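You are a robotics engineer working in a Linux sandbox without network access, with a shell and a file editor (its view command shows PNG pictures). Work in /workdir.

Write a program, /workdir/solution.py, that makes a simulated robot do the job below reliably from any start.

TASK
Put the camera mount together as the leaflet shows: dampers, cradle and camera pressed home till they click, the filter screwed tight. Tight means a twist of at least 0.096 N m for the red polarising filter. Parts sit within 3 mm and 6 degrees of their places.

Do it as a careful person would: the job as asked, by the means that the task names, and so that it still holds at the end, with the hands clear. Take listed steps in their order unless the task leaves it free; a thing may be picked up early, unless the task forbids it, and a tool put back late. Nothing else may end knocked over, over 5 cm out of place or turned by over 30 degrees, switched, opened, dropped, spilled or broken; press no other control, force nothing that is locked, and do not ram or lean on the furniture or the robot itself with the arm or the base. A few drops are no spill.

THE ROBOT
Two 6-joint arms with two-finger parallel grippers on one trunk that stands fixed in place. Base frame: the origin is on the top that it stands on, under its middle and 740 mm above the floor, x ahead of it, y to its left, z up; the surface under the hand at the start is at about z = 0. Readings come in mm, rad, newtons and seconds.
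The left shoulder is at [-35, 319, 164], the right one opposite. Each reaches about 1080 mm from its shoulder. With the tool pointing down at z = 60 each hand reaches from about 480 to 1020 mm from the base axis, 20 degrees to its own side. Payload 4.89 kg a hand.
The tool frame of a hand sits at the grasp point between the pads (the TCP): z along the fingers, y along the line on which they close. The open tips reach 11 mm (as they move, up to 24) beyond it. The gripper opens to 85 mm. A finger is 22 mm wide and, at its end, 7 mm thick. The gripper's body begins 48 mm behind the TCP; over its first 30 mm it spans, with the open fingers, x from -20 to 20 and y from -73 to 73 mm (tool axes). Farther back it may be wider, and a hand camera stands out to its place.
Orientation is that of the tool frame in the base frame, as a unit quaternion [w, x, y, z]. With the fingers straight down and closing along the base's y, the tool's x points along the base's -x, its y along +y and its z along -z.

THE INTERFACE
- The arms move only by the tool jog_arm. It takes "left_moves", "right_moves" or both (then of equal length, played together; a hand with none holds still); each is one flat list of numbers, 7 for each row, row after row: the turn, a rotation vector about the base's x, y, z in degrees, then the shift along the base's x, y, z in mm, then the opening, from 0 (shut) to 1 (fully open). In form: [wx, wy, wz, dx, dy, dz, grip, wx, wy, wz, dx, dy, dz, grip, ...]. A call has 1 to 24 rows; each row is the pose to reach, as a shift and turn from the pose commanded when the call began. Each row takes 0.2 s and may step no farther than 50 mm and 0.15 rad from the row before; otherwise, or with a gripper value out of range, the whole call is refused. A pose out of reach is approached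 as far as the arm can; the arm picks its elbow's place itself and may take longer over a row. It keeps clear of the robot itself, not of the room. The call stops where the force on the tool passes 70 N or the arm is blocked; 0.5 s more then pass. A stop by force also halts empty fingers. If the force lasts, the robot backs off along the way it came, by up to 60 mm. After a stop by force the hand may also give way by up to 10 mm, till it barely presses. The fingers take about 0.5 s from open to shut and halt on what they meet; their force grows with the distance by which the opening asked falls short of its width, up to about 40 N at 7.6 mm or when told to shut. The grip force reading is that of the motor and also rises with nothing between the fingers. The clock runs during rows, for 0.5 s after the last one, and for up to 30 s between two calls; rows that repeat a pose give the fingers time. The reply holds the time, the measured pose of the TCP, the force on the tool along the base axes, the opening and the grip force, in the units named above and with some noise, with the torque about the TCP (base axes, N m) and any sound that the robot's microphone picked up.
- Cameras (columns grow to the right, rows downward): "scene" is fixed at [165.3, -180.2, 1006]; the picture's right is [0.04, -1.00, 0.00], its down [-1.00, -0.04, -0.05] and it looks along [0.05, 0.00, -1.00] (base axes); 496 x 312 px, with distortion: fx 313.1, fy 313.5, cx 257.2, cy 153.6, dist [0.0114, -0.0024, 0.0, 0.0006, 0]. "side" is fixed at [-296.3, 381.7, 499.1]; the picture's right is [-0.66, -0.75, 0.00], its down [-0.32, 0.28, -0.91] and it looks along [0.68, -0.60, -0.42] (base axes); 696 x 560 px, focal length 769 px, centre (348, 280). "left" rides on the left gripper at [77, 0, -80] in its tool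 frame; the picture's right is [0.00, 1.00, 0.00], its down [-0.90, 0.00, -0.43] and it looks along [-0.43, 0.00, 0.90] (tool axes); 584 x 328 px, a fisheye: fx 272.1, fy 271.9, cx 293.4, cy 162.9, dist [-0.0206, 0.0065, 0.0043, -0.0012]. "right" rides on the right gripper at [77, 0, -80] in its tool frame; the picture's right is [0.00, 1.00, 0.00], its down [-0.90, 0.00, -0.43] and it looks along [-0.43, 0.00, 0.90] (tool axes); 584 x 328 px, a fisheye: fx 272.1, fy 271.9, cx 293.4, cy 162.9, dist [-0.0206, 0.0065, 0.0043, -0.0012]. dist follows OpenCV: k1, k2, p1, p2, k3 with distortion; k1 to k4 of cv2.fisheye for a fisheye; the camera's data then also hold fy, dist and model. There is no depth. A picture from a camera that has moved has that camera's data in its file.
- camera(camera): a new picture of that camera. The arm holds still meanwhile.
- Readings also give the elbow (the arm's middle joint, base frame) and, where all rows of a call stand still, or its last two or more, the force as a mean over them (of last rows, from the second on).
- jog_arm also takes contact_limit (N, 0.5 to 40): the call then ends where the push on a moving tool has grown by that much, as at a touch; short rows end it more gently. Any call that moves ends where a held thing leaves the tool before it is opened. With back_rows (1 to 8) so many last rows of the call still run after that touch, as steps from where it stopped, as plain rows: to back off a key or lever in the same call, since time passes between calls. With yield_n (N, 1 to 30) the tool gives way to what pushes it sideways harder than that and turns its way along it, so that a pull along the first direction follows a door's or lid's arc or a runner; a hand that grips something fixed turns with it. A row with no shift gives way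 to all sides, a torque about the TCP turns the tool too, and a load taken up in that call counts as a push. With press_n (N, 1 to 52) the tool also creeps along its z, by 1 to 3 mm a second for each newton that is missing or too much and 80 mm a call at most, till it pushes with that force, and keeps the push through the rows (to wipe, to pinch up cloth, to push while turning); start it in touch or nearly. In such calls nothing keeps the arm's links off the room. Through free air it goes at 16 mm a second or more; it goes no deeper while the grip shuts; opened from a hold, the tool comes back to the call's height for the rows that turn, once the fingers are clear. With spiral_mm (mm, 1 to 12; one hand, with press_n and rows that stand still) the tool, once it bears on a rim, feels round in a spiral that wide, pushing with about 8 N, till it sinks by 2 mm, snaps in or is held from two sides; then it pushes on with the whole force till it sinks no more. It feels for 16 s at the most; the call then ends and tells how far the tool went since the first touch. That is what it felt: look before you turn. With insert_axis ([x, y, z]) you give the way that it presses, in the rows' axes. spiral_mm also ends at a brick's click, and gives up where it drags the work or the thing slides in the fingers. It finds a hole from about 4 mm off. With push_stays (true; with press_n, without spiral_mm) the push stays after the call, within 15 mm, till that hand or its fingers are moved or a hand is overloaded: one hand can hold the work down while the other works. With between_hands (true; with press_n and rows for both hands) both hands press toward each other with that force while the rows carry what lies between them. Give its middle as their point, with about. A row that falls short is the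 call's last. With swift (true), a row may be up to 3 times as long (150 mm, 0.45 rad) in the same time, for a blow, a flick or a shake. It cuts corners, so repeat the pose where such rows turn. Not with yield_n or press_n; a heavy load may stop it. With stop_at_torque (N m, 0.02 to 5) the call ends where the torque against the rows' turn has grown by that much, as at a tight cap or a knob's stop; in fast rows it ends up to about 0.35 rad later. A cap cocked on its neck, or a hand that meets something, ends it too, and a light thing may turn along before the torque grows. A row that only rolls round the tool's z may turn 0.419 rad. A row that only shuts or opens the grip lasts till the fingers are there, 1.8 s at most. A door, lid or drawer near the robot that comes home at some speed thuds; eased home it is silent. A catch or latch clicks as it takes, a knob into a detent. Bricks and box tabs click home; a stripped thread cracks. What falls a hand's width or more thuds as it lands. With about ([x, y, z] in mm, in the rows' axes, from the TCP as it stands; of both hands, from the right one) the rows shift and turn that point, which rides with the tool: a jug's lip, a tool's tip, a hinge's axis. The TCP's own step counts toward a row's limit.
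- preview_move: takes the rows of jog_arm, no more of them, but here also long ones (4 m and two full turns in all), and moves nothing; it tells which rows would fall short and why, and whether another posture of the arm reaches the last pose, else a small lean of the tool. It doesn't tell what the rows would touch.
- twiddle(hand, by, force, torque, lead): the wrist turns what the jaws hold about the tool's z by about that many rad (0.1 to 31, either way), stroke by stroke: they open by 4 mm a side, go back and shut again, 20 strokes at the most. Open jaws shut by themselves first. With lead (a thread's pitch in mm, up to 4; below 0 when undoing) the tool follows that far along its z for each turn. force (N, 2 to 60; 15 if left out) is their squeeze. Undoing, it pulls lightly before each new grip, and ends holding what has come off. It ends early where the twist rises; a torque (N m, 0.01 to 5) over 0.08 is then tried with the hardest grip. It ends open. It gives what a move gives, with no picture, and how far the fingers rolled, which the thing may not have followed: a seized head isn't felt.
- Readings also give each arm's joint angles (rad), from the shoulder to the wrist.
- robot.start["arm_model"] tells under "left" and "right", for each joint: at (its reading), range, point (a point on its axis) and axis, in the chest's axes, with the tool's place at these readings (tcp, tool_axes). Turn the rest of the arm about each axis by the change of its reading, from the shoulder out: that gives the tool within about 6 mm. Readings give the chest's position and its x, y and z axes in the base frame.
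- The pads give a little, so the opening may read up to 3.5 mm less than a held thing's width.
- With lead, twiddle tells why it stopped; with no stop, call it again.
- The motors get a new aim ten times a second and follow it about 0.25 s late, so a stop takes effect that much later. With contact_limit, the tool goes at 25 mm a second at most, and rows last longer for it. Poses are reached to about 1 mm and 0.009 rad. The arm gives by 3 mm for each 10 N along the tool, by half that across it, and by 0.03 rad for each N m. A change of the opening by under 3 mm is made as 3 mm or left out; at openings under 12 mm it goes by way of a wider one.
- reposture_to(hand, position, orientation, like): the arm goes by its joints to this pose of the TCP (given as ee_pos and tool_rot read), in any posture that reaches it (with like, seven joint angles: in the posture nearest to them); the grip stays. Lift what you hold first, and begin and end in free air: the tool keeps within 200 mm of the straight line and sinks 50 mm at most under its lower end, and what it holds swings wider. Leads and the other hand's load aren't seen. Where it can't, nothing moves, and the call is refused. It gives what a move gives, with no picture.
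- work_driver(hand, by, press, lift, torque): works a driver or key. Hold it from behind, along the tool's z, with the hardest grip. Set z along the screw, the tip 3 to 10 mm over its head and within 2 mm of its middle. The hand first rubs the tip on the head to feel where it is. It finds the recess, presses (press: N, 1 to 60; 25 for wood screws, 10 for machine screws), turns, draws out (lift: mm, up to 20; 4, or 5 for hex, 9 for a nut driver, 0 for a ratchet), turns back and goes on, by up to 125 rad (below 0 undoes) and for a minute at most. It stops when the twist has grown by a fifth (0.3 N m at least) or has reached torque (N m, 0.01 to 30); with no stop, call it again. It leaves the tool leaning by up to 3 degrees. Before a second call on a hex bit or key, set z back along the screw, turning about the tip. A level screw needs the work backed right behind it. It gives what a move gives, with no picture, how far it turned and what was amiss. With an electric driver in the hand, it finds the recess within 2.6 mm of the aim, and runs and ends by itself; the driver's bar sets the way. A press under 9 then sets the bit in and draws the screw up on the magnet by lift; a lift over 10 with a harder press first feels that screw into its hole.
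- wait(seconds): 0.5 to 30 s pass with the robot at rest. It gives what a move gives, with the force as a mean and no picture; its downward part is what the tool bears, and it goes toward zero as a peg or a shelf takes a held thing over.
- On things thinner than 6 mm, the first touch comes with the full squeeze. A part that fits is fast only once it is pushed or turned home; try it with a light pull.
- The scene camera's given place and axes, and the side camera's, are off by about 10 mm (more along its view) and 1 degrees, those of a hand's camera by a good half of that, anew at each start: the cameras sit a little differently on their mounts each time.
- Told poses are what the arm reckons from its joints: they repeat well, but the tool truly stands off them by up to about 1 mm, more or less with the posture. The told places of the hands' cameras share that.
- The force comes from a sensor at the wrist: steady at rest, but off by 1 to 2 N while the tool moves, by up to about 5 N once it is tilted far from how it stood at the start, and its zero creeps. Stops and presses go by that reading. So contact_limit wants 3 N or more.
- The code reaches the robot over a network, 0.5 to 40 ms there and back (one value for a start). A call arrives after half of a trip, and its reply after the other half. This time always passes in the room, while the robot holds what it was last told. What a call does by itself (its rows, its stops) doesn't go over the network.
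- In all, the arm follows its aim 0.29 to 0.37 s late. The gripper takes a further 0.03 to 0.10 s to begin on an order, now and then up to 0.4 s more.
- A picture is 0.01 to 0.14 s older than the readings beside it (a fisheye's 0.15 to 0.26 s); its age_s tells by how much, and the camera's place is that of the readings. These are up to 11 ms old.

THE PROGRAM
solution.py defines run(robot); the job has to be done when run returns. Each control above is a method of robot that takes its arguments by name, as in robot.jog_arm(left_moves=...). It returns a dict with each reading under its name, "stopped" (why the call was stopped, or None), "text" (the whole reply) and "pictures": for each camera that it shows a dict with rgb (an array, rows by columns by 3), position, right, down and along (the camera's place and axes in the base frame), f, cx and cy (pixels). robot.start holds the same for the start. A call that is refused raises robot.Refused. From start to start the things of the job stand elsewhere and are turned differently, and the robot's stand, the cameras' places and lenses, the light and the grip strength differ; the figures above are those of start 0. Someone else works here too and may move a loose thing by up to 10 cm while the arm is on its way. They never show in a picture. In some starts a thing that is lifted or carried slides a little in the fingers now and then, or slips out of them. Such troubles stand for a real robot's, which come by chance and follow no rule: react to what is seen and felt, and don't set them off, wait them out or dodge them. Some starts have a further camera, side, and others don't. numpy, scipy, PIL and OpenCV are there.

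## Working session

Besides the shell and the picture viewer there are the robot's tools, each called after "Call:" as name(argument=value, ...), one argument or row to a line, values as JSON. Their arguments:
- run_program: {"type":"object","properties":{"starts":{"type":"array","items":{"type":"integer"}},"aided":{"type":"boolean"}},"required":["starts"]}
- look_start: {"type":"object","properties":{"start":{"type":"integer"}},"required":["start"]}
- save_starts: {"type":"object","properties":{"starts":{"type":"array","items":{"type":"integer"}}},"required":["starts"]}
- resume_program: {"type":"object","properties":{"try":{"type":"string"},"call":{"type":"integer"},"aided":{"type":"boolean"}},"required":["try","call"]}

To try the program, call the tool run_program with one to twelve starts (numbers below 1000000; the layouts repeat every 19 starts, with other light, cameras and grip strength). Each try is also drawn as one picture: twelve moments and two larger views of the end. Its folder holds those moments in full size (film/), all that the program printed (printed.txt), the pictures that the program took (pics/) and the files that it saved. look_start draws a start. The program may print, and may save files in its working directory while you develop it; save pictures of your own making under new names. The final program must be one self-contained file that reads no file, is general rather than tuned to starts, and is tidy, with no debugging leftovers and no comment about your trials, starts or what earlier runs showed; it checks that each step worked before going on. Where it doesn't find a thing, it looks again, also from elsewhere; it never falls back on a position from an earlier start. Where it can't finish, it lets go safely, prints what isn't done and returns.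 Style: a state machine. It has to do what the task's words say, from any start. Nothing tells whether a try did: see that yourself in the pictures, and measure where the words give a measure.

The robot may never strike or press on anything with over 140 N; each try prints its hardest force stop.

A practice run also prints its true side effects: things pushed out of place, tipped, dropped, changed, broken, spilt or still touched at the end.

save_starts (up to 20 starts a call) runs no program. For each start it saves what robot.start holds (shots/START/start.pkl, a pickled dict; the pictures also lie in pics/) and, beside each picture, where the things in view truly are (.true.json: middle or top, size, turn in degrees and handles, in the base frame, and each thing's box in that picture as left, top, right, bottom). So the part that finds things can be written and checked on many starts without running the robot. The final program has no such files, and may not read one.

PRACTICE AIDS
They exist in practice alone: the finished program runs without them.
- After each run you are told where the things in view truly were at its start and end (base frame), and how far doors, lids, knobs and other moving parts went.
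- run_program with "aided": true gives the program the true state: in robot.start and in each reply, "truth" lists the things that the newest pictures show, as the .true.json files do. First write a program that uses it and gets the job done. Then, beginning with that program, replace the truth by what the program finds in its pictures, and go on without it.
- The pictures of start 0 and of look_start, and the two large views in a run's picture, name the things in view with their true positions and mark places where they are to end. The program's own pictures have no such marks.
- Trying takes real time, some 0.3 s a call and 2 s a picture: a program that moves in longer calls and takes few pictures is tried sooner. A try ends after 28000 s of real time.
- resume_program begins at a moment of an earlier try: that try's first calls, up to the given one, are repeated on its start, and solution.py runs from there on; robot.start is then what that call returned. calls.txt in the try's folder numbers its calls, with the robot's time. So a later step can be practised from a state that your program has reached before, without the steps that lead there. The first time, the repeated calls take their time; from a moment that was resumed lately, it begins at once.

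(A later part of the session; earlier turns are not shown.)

Call:
run_program(
  starts=[1000,1001,1002,1003,1004,1005,1006,1007,1008,1009],
)

```text
start 1000: the program ran to its end; ended at 646 s after 451 calls; force stops 0; side effects: none; picture: runs/042_start1000/film.png
truly, at the start (base frame, mm): mount plate middle [346.0, -107.0, 8.0], turned 178.0 degrees; blue rubber damper middle [56.0, -264.0, 8.0], turned 24.0 degrees; blue rubber damper middle [57.0, -127.0, 8.0], turned -146.0 degrees; blue rubber damper middle [170.0, -277.0, 8.0], turned -155.0 degrees; blue rubber damper middle [286.0, -176.0, 8.0], turned -117.0 degrees; orange camera cradle middle [162.0, -153.0, 7.0], turned -35.0 degrees; white survey camera middle [249.0, -310.0, 23.0], turned 157.0 degrees; red polarising filter middle [225.0, -385.0, 6.0], turned -128.0 degrees; camera mount leaflet middle [524.0, -179.0, 133.0], turned -90.0 degrees; scrap tray middle [268.0, 150.0, 12.0], turned 0.0 degrees
truly, at the end (base frame, mm): mount plate middle [349.0, -112.0, 8.0], turned -170.0 degrees; blue rubber damper middle [305.0, -98.0, 22.0], turned 125.0 degrees; blue rubber damper middle [312.0, -139.0, 22.0], turned -123.0 degrees; blue rubber damper middle [386.0, -84.0, 22.0], turned 21.0 degrees; orange camera cradle middle [349.0, -112.0, 34.0], turned -170.0 degrees; white survey camera middle [349.0, -112.0, 53.0], turned -170.0 degrees; red polarising filter middle [349.0, -112.0, 78.0], turned -26.0 degrees; camera mount leaflet middle [524.0, -179.0, 133.0], turned -90.0 degrees; scrap tray middle [268.0, 150.0, 12.0], turned 0.0 degrees
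The camera mount is put together.

start 1001: the program ran to its end; ended at 583 s after 417 calls; force stops 0; side effects: none; picture: runs/042_start1001/film.png
truly, at the start (base frame, mm): mount plate middle [422.0, -124.0, 8.0], turned -55.0 degrees; blue rubber damper middle [378.0, -291.0, 8.0], turned -113.0 degrees; blue rubber damper middle [433.0, -231.0, 8.0], turned 147.0 degrees; blue rubber damper middle [380.0, -27.0, 8.0], turned -14.0 degrees; blue rubber damper middle [335.0, -139.0, 8.0], turned -68.0 degrees; orange camera cradle middle [251.0, 0.0, 7.0], turned -110.0 degrees; white survey camera middle [214.0, -345.0, 23.0], turned 67.0 degrees; red polarising filter middle [291.0, -251.0, 6.0], turned 71.0 degrees; camera mount leaflet middle [614.0, -194.0, 133.0], turned -87.0 degrees; scrap tray middle [368.0, 150.0, 12.0], turned 0.0 degrees; yellow spinner cone middle [338.0, 350.0, 116.0], turned -90.0 degrees; knurled propeller nut middle [338.0, 350.0, 96.0], turned -90.0 degrees
truly, at the end (base frame, mm): mount plate middle [427.0, -120.0, 8.0], turned -47.0 degrees; blue rubber damper middle [439.0, -164.0, 22.0], turned -134.0 degrees; blue rubber damper middle [414.0, -76.0, 22.0], turned -22.0 degrees; blue rubber damper middle [470.0, -136.0, 22.0], turned -42.0 degrees; blue rubber damper middle [383.0, -104.0, 22.0], turned 145.0 degrees; orange camera cradle middle [427.0, -120.0, 34.0], turned -47.0 degrees; white survey camera middle [427.0, -120.0, 53.0], turned 133.0 degrees; red polarising filter middle [427.0, -120.0, 78.0], turned 118.0 degrees; camera mount leaflet middle [614.0, -194.0, 133.0], turned -87.0 degrees; scrap tray middle [368.0, 150.0, 12.0], turned 0.0 degrees
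The camera mount is put together.

start 1002: the program ran to its end; ended at 899 s after 594 calls; force stops 0; side effects: none; picture: runs/042_start1002/film.png
truly, at the start (base frame, mm): mount plate middle [264.0, -327.0, 8.0], turned 121.0 degrees; blue rubber damper middle [324.0, -228.0, 8.0], turned 54.0 degrees; blue rubber damper middle [196.0, -11.0, 8.0], turned -90.0 degrees; blue rubber damper middle [234.0, -176.0, 8.0], turned -81.0 degrees; blue rubber damper middle [279.0, 12.0, 8.0], turned 112.0 degrees; orange camera cradle middle [310.0, -93.0, 7.0], turned -159.0 degrees; white survey camera middle [125.0, -179.0, 23.0], turned 6.0 degrees; red polarising filter middle [382.0, -203.0, 6.0], turned -109.0 degrees; camera mount leaflet middle [533.0, -237.0, 133.0], turned -87.0 degrees; scrap tray middle [318.0, 100.0, 12.0], turned 0.0 degrees; thruster leaflet middle [582.0, 300.0, 133.0], turned -90.0 degrees; yellow spinner cone middle [288.0, 300.0, 116.0], turned -90.0 degrees; knurled propeller nut middle [288.0, 300.0, 96.0], turned -90.0 degrees; blue clamp washer middle [288.0, 300.0, 85.0], turned -90.0 degrees; new propeller middle [288.0, 300.0, 76.0], turned -90.0 degrees
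truly, at the end (base frame, mm): mount plate middle [265.0, -328.0, 8.0], turned 124.0 degrees; blue rubber damper middle [224.0, -306.0, 22.0], turned 70.0 degrees; blue rubber damper middle [305.0, -350.0, 22.0], turned -54.0 degrees; blue rubber damper middle [259.0, -282.0, 22.0], turned 111.0 degrees; blue rubber damper middle [270.0, -373.0, 22.0], turned 2.0 degrees; orange camera cradle middle [265.0, -328.0, 34.0], turned 124.0 degrees; white survey camera middle [265.0, -328.0, 53.0], turned -56.0 degrees; red polarising filter middle [265.0, -328.0, 78.0], turned -102.0 degrees; camera mount leaflet middle [533.0, -237.0, 133.0], turned -87.0 degrees; scrap tray middle [318.0, 100.0, 12.0], turned 0.0 degrees
Trouble: the damper slipped out of the fingers
Trouble: something is in the way under the camera
The camera mount is put together.

start 1003: the program ran to its end; ended at 737 s after 493 calls; force stops 0; side effects: none; picture: runs/042_start1003/film.png
truly, at the start (base frame, mm): mount plate middle [247.0, -423.0, 8.0], turned -167.0 degrees; blue rubber damper middle [362.0, -243.0, 8.0], turned -81.0 degrees; blue rubber damper middle [263.0, -176.0, 8.0], turned 173.0 degrees; blue rubber damper middle [103.0, -284.0, 8.0], turned -54.0 degrees; blue rubber damper middle [217.0, 65.0, 8.0], turned 79.0 degrees; orange camera cradle middle [297.0, 7.0, 7.0], turned 171.0 degrees; white survey camera middle [183.0, -168.0, 23.0], turned -136.0 degrees; red polarising filter middle [200.0, -63.0, 6.0], turned 12.0 degrees; camera mount leaflet middle [532.0, -170.0, 133.0], turned -90.0 degrees; scrap tray middle [268.0, 150.0, 12.0], turned 0.0 degrees
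truly, at the end (base frame, mm): mount plate middle [250.0, -312.0, 8.0], turned -163.0 degrees; blue rubber damper middle [283.0, -280.0, 22.0], turned 20.0 degrees; blue rubber damper middle [295.0, -320.0, 22.0], turned -44.0 degrees; blue rubber damper middle [217.0, -344.0, 22.0], turned -122.0 degrees; blue rubber damper middle [205.0, -304.0, 22.0], turned -125.0 degrees; orange camera cradle middle [250.0, -312.0, 34.0], turned -163.0 degrees; white survey camera middle [250.0, -312.0, 53.0], turned -163.0 degrees; red polarising filter middle [250.0, -312.0, 78.0], turned 48.0 degrees; camera mount leaflet middle [532.0, -170.0, 133.0], turned -90.0 degrees; scrap tray middle [268.0, 150.0, 12.0], turned 0.0 degrees
Trouble: the filter slipped out of the fingers
The camera mount is put together.

start 1004: the program ran to its end; ended at 666 s after 460 calls; force stops 0; side effects: none; picture: runs/042_start1004/film.png
truly, at the start (base frame, mm): mount plate middle [364.0, -188.0, 8.0], turned 78.0 degrees; blue rubber damper middle [208.0, -200.0, 8.0], turned -145.0 degrees; blue rubber damper middle [351.0, -19.0, 8.0], turned -41.0 degrees; blue rubber damper middle [444.0, -11.0, 8.0], turned 137.0 degrees; blue rubber damper middle [111.0, -32.0, 8.0], turned -28.0 degrees; orange camera cradle middle [473.0, -222.0, 7.0], turned 111.0 degrees; white survey camera middle [396.0, -342.0, 23.0], turned -61.0 degrees; red polarising filter middle [200.0, -76.0, 6.0], turned -42.0 degrees; camera mount leaflet middle [632.0, -204.0, 133.0], turned -89.0 degrees; scrap tray middle [368.0, 100.0, 12.0], turned 0.0 degrees; yellow spinner cone middle [338.0, 300.0, 116.0], turned -90.0 degrees; knurled propeller nut middle [338.0,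 300.0, 96.0], turned -90.0 degrees; blue clamp washer middle [338.0, 300.0, 85.0], turned -90.0 degrees; new propeller middle [338.0, 300.0, 76.0], turned -90.0 degrees; thruster leaflet middle [632.0, 300.0, 133.0], turned -90.0 degrees
truly, at the end (base frame, mm): mount plate middle [370.0, -189.0, 8.0], turned 75.0 degrees; blue rubber damper middle [361.0, -144.0, 22.0], turned 45.0 degrees; blue rubber damper middle [401.0, -155.0, 22.0], turned 75.0 degrees; blue rubber damper middle [379.0, -234.0, 22.0], turned -126.0 degrees; blue rubber damper middle [339.0, -223.0, 22.0], turned 171.0 degrees; orange camera cradle middle [370.0, -189.0, 34.0], turned 75.0 degrees; white survey camera middle [370.0, -189.0, 53.0], turned -105.0 degrees; red polarising filter middle [370.0, -189.0, 78.0], turned 40.0 degrees; scrap tray middle [368.0, 100.0, 12.0], turned 0.0 degrees; camera mount leaflet middle [632.0, -204.0, 133.0], turned -89.0 degrees
The camera mount is put together.

start 1005: the program ran to its end; ended at 771 s after 505 calls; force stops 0; side effects: none; picture: runs/042_start1005/film.png
truly, at the start (base frame, mm): mount plate middle [291.0, -232.0, 8.0], turned -174.0 degrees; blue rubber damper middle [206.0, -139.0, 8.0], turned -130.0 degrees; blue rubber damper middle [239.0, -70.0, 8.0], turned 85.0 degrees; blue rubber damper middle [280.0, -89.0, 8.0], turned 102.0 degrees; blue rubber damper middle [267.0, -153.0, 8.0], turned -85.0 degrees; orange camera cradle middle [430.0, -4.0, 7.0], turned -171.0 degrees; white survey camera middle [291.0, -343.0, 23.0], turned -92.0 degrees; red polarising filter middle [418.0, -157.0, 6.0], turned -176.0 degrees; scrap tray middle [368.0, 100.0, 12.0], turned 0.0 degrees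; camera mount leaflet middle [582.0, -282.0, 133.0], turned -99.0 degrees; yellow spinner cone middle [338.0, 300.0, 116.0], turned -90.0 degrees; knurled propeller nut middle [338.0, 300.0, 96.0], turned -90.0 degrees; blue clamp washer middle [338.0, 300.0, 85.0], turned -90.0 degrees; new propeller middle [338.0, 300.0, 76.0], turned -90.0 degrees; thruster leaflet middle [632.0, 300.0, 133.0], turned -90.0 degrees; ring binder middle [40.0, -780.0, 450.0], turned -180.0 degrees
truly, at the end (base frame, mm): mount plate middle [293.0, -237.0, 8.0], turned -172.0 degrees; blue rubber damper middle [337.0, -252.0, 22.0], turned -32.0 degrees; blue rubber damper middle [250.0, -223.0, 22.0], turned -142.0 degrees; blue rubber damper middle [256.0, -264.0, 22.0], turned -121.0 degrees; blue rubber damper middle [331.0, -211.0, 22.0], turned 19.0 degrees; orange camera cradle middle [293.0, -237.0, 34.0], turned -172.0 degrees; white survey camera middle [293.0, -237.0, 53.0], turned -172.0 degrees; red polarising filter middle [293.0, -237.0, 78.0], turned -109.0 degrees; scrap tray middle [368.0, 100.0, 12.0], turned 0.0 degrees; camera mount leaflet middle [582.0, -282.0, 133.0], turned -99.0 degrees
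Trouble: the camera is not between the fingers
The camera mount is put together.

start 1006: the program ran to its end; ended at 1402 s after 921 calls; force stops 0; side effects: none; picture: runs/042_start1006/film.png
truly, at the start (base frame, mm): mount plate middle [358.0, -479.0, 8.0], turned -178.0 degrees; blue rubber damper middle [197.0, -382.0, 8.0], turned -8.0 degrees; blue rubber damper middle [379.0, -215.0, 8.0], turned 95.0 degrees; blue rubber damper middle [324.0, -219.0, 8.0], turned -84.0 degrees; blue rubber damper middle [339.0, -152.0, 8.0], turned 101.0 degrees; orange camera cradle middle [349.0, -361.0, 7.0], turned -9.0 degrees; white survey camera middle [174.0, -146.0, 23.0], turned 63.0 degrees; red polarising filter middle [452.0, -198.0, 6.0], turned 97.0 degrees; scrap tray middle [368.0, 50.0, 12.0], turned 0.0 degrees; yellow spinner cone middle [338.0, 250.0, 116.0], turned -90.0 degrees; knurled propeller nut middle [338.0, 250.0, 96.0], turned -90.0 degrees; blue clamp washer middle [338.0, 250.0, 85.0], turned -90.0 degrees; camera mount leaflet middle [630.0, -290.0, 133.0], turned -91.0 degrees; new propeller middle [338.0, 250.0, 76.0], turned -90.0 degrees; thruster leaflet middle [632.0, 250.0, 133.0], turned -90.0 degrees
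truly, at the end (base frame, mm): mount plate middle [227.0, -272.0, 8.0], turned -150.0 degrees; blue rubber damper middle [181.0, -274.0, 22.0], turned 168.0 degrees; blue rubber damper middle [202.0, -310.0, 22.0], turned -142.0 degrees; blue rubber damper middle [252.0, -233.0, 22.0], turned 3.0 degrees; blue rubber damper middle [273.0, -269.0, 22.0], turned 63.0 degrees; orange camera cradle middle [227.0, -272.0, 34.0], turned 30.0 degrees; white survey camera middle [227.0, -272.0, 53.0], turned 30.0 degrees; red polarising filter middle [227.0, -272.0, 78.0], turned 149.0 degrees; scrap tray middle [368.0, 50.0, 12.0], turned 0.0 degrees; camera mount leaflet middle [630.0, -290.0, 133.0], turned -91.0 degrees; new propeller middle [338.0, 250.0, 76.0], turned -90.0 degrees
Trouble: the damper is not between the fingers
Trouble: the damper slipped out of the fingers
Trouble: stopped in row 4 (left hand): the held thing left the tool; the commanded pose is now the measured one
Trouble: the camera slipped out of the fingers
Trouble: the camera slipped out of the fingers
Trouble: stopped in row 5 (left hand): the held thing left the tool; the commanded pose is now the measured one
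Trouble: something is in the way under the camera
The camera mount is put together.

start 1007: the program ran to its end; ended at 626 s after 439 calls; force stops 0; side effects: none; picture: runs/042_start1007/film.png
truly, at the start (base frame, mm): mount plate middle [251.0, -387.0, 8.0], turned -174.0 degrees; blue rubber damper middle [438.0, 35.0, 8.0], turned 82.0 degrees; blue rubber damper middle [411.0, -29.0, 8.0], turned 68.0 degrees; blue rubber damper middle [434.0, -301.0, 8.0], turned -149.0 degrees; blue rubber damper middle [203.0, 89.0, 8.0], turned 166.0 degrees; orange camera cradle middle [200.0, -185.0, 7.0], turned 169.0 degrees; white survey camera middle [371.0, -215.0, 23.0], turned -87.0 degrees; red polarising filter middle [384.0, -111.0, 6.0], turned -37.0 degrees; camera mount leaflet middle [632.0, -170.0, 133.0], turned -90.0 degrees; scrap tray middle [368.0, 150.0, 12.0], turned 0.0 degrees
truly, at the end (base frame, mm): mount plate middle [251.0, -311.0, 8.0], turned -168.0 degrees; blue rubber damper middle [215.0, -340.0, 22.0], turned -84.0 degrees; blue rubber damper middle [295.0, -323.0, 22.0], turned 50.0 degrees; blue rubber damper middle [286.0, -282.0, 22.0], turned -3.0 degrees; blue rubber damper middle [206.0, -299.0, 22.0], turned 131.0 degrees; orange camera cradle middle [251.0, -311.0, 34.0], turned -168.0 degrees; white survey camera middle [251.0, -311.0, 53.0], turned -168.0 degrees; red polarising filter middle [251.0, -311.0, 78.0], turned 22.0 degrees; camera mount leaflet middle [632.0, -170.0, 133.0], turned -90.0 degrees; scrap tray middle [368.0, 150.0, 12.0], turned 0.0 degrees
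The camera mount is put together.

start 1008: the program ran to its end; ended at 707 s after 503 calls; force stops 0; side effects: none; picture: runs/042_start1008/film.png
truly, at the start (base frame, mm): mount plate middle [341.0, -248.0, 8.0], turned -54.0 degrees; blue rubber damper middle [362.0, -354.0, 8.0], turned 122.0 degrees; blue rubber damper middle [136.0, -222.0, 8.0], turned -32.0 degrees; blue rubber damper middle [314.0, -139.0, 8.0], turned -80.0 degrees; blue rubber damper middle [255.0, -13.0, 8.0], turned -157.0 degrees; orange camera cradle middle [428.0, -75.0, 7.0], turned 168.0 degrees; white survey camera middle [230.0, -161.0, 23.0], turned 8.0 degrees; red polarising filter middle [477.0, -359.0, 6.0], turned 145.0 degrees; camera mount leaflet middle [624.0, -154.0, 133.0], turned -89.0 degrees; scrap tray middle [368.0, 150.0, 12.0], turned 0.0 degrees; yellow spinner cone middle [338.0, 350.0, 116.0], turned -90.0 degrees
truly, at the end (base frame, mm): mount plate middle [342.0, -248.0, 8.0], turned -53.0 degrees; blue rubber damper middle [350.0, -294.0, 22.0], turned -177.0 degrees; blue rubber damper middle [335.0, -203.0, 22.0], turned 166.0 degrees; blue rubber damper middle [301.0, -228.0, 22.0], turned 136.0 degrees; blue rubber damper middle [383.0, -269.0, 22.0], turned -53.0 degrees; orange camera cradle middle [342.0, -248.0, 34.0], turned 126.0 degrees; white survey camera middle [342.0, -248.0, 53.0], turned -54.0 degrees; red polarising filter middle [342.0, -248.0, 78.0], turned 158.0 degrees; camera mount leaflet middle [624.0, -154.0, 133.0], turned -89.0 degrees; scrap tray middle [368.0, 150.0, 12.0], turned 0.0 degrees
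Trouble: the damper is not between the fingers
The camera mount is put together.

start 1009: the program ran to its end; ended at 637 s after 416 calls; force stops 0; side effects: none; picture: runs/042_start1009/film.png
truly, at the start (base frame, mm): mount plate middle [374.0, -265.0, 8.0], turned 60.0 degrees; blue rubber damper middle [251.0, -92.0, 8.0], turned 157.0 degrees; blue rubber damper middle [169.0, -105.0, 8.0], turned 146.0 degrees; blue rubber damper middle [168.0, -156.0, 8.0], turned 68.0 degrees; blue rubber damper middle [391.0, -19.0, 8.0], turned 52.0 degrees; orange camera cradle middle [399.0, -114.0, 7.0], turned 163.0 degrees; white survey camera middle [235.0, -185.0, 23.0], turned -98.0 degrees; red polarising filter middle [309.0, -434.0, 6.0], turned 0.0 degrees; camera mount leaflet middle [617.0, -158.0, 133.0], turned -86.0 degrees; scrap tray middle [368.0, 100.0, 12.0], turned 0.0 degrees; yellow spinner cone middle [338.0, 300.0, 116.0], turned -90.0 degrees; knurled propeller nut middle [338.0, 300.0, 96.0], turned -90.0 degrees; blue clamp washer middle [338.0, 300.0, 85.0], turned -90.0 degrees; new propeller middle [338.0, 300.0, 76.0], turned -90.0 degrees
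truly, at the end (base frame, mm): mount plate middle [380.0, -267.0, 8.0], turned 67.0 degrees; blue rubber damper middle [376.0, -221.0, 22.0], turned 83.0 degrees; blue rubber damper middle [344.0, -296.0, 22.0], turned -158.0 degrees; blue rubber damper middle [415.0, -237.0, 22.0], turned 27.0 degrees; blue rubber damper middle [383.0, -313.0, 22.0], turned -37.0 degrees; orange camera cradle middle [380.0, -267.0, 34.0], turned -113.0 degrees; white survey camera middle [380.0, -267.0, 53.0], turned -113.0 degrees; red polarising filter middle [380.0, -267.0, 78.0], turned 91.0 degrees; scrap tray middle [368.0, 100.0, 12.0], turned 0.0 degrees; camera mount leaflet middle [617.0, -158.0, 133.0], turned -86.0 degrees
The camera mount is put together.
```

```bash
cd /workdir; wc -l solution.py; md5sum solution.py; ls -la solution.py; ls runs | tail -15; ls runs/042_start1000; cat runs/042_start1000/printed.txt; ls runs/042_start1000/film runs/042_start1000/pics | head -80
```

```text
1557 solution.py
7944ac6a6ed73cf9e585a693a5b03e9a  solution.py
-rw-r--r-- 1 agent agent 77596 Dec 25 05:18 solution.py
041_start4
041_start5
041_start6
041_start7
041_start8
042_start1000
042_start1001
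042_start1002
042_start1003
042_start1004
042_start1005
042_start1006
042_start1007
042_start1008
042_start1009
calls.txt
film
film.png
pics
printed.txt
solution.py
The camera mount is put together.
runs/042_start1000/film:
00_0s.png
01_26s.png
02_65s.png
03_88s.png
04_113s.png
05_144s.png
06_205s.png
07_254s.png
08_319s.png
09_401s.png
10_555s.png
11_646s.png

runs/042_start1000/pics:
000_left.json
000_left.png
000_right.json
000_right.png
000_scene.json
000_scene.png
000_side.json
000_side.png
013_left.json
013_left.png
018_left.json
018_left.png
025_left.json
025_left.png
031_left.json
031_left.png
036_left.json
036_left.png
040_left.json
040_left.png
045_left.json
045_left.png
050_left.json
050_left.png
056_left.json
056_left.png
063_left.json
063_left.png
080_left.json
080_left.png
084_left.json
084_left.png
091_left.json
091_left.png
100_left.json
100_left.png
116_left.json
116_left.png
122_left.json
122_left.png
128_left.json
128_left.png
144_left.json
144_left.png
149_left.json
149_left.png
156_left.json
156_left.png
166_left.json
166_left.png
181_left.json
181_left.png
185_left.json
185_left.png
192_left.json
192_left.png
207_left.json
207_left.png
211_left.json
211_left.png
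218_left.json
218_left.png
226_left.json
226_left.png
240_left.json
```

```bash
cd /workdir; for s in 1000 1001 1002 1003 1004 1005 1006 1007 1008 1009; do echo "== $s"; cat runs/042_start$s/printed.txt; done
```

```text
== 1000
The camera mount is put together.
== 1001
The camera mount is put together.
== 1002
Trouble: the damper slipped out of the fingers
Trouble: something is in the way under the camera
The camera mount is put together.
== 1003
Trouble: the filter slipped out of the fingers
The camera mount is put together.
== 1004
The camera mount is put together.
== 1005
Trouble: the camera is not between the fingers
The camera mount is put together.
== 1006
Trouble: the damper is not between the fingers
Trouble: the damper slipped out of the fingers
Trouble: stopped in row 4 (left hand): the held thing left the tool; the commanded pose is now the measured one
Trouble: the camera slipped out of the fingers
Trouble: the camera slipped out of the fingers
Trouble: stopped in row 5 (left hand): the held thing left the tool; the commanded pose is now the measured one
Trouble: something is in the way under the camera
The camera mount is put together.
== 1007
The camera mount is put together.
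== 1008
Trouble: the damper is not between the fingers
The camera mount is put together.
== 1009
The camera mount is put together.
```

View /workdir/runs/042_start1000/film.png

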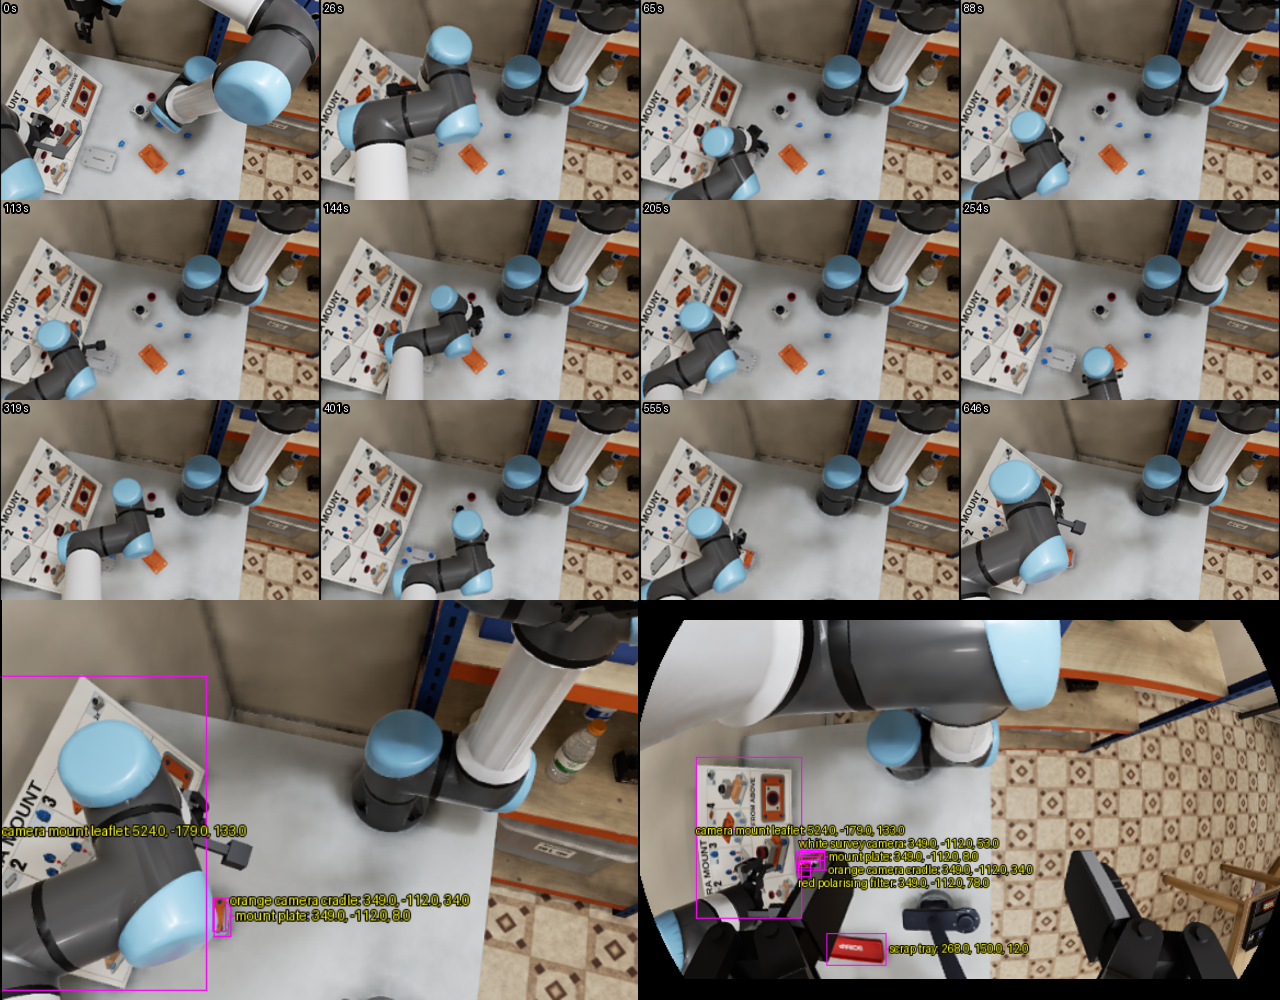

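```bash
cd /workdir; cmp solution.py runs/042_start1000/solution.py && echo same; ls runs/042_start1000/pics | grep png | tr '\n' ' '; echo; head -5 runs/042_start1000/calls.txt; wc -l runs/042_start1000/calls.txt; grep -n -i "click" runs/042_start1000/calls.txt | head -20
```

```text
same
000_left.png 000_right.png 000_scene.png 000_side.png 013_left.png 018_left.png 025_left.png 031_left.png 036_left.png 040_left.png 045_left.png 050_left.png 056_left.png 063_left.png 080_left.png 084_left.png 091_left.png 100_left.png 116_left.png 122_left.png 128_left.png 144_left.png 149_left.png 156_left.png 166_left.png 181_left.png 185_left.png 192_left.png 207_left.png 211_left.png 218_left.png 226_left.png 240_left.png 246_left.png 253_left.png 267_left.png 271_left.png 278_left.png 294_left.png 298_left.png 305_left.png 313_left.png 327_left.png 332_left.png 339_left.png 348_left.png 362_left.png 366_left.png 373_left.png 380_left.png 394_left.png 398_left.png 405_left.png 413_left.png 425_left.png 437_left.png 449_left.png 461_left.png 472_left.png 483_left.png 496_left.png 
1 1.2 s jog_arm
2 3.6 s jog_arm
3 8.4 s jog_arm
4 10.4 s jog_arm
5 10.4 s preview_move
451 runs/042_start1000/calls.txt
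```

```bash
cd /workdir; python3 -c "
from PIL import Image, ImageDraw
names=['278','294','298','305','313','327','332','413','496']
W,H=584,328
im=Image.new('RGB',(W*3,H*3))
for i,n in enumerate(names):
    p=Image.open(f'runs/042_start1000/pics/{n}_left.png').convert('RGB')
    ImageDraw.Draw(p).text((5,5),n,fill=(255,255,0))
    im.paste(p,((i%3)*W,(i//3)*H))
im.save('/tmp/chk1000.png')
"
```

```text
(no output)
```

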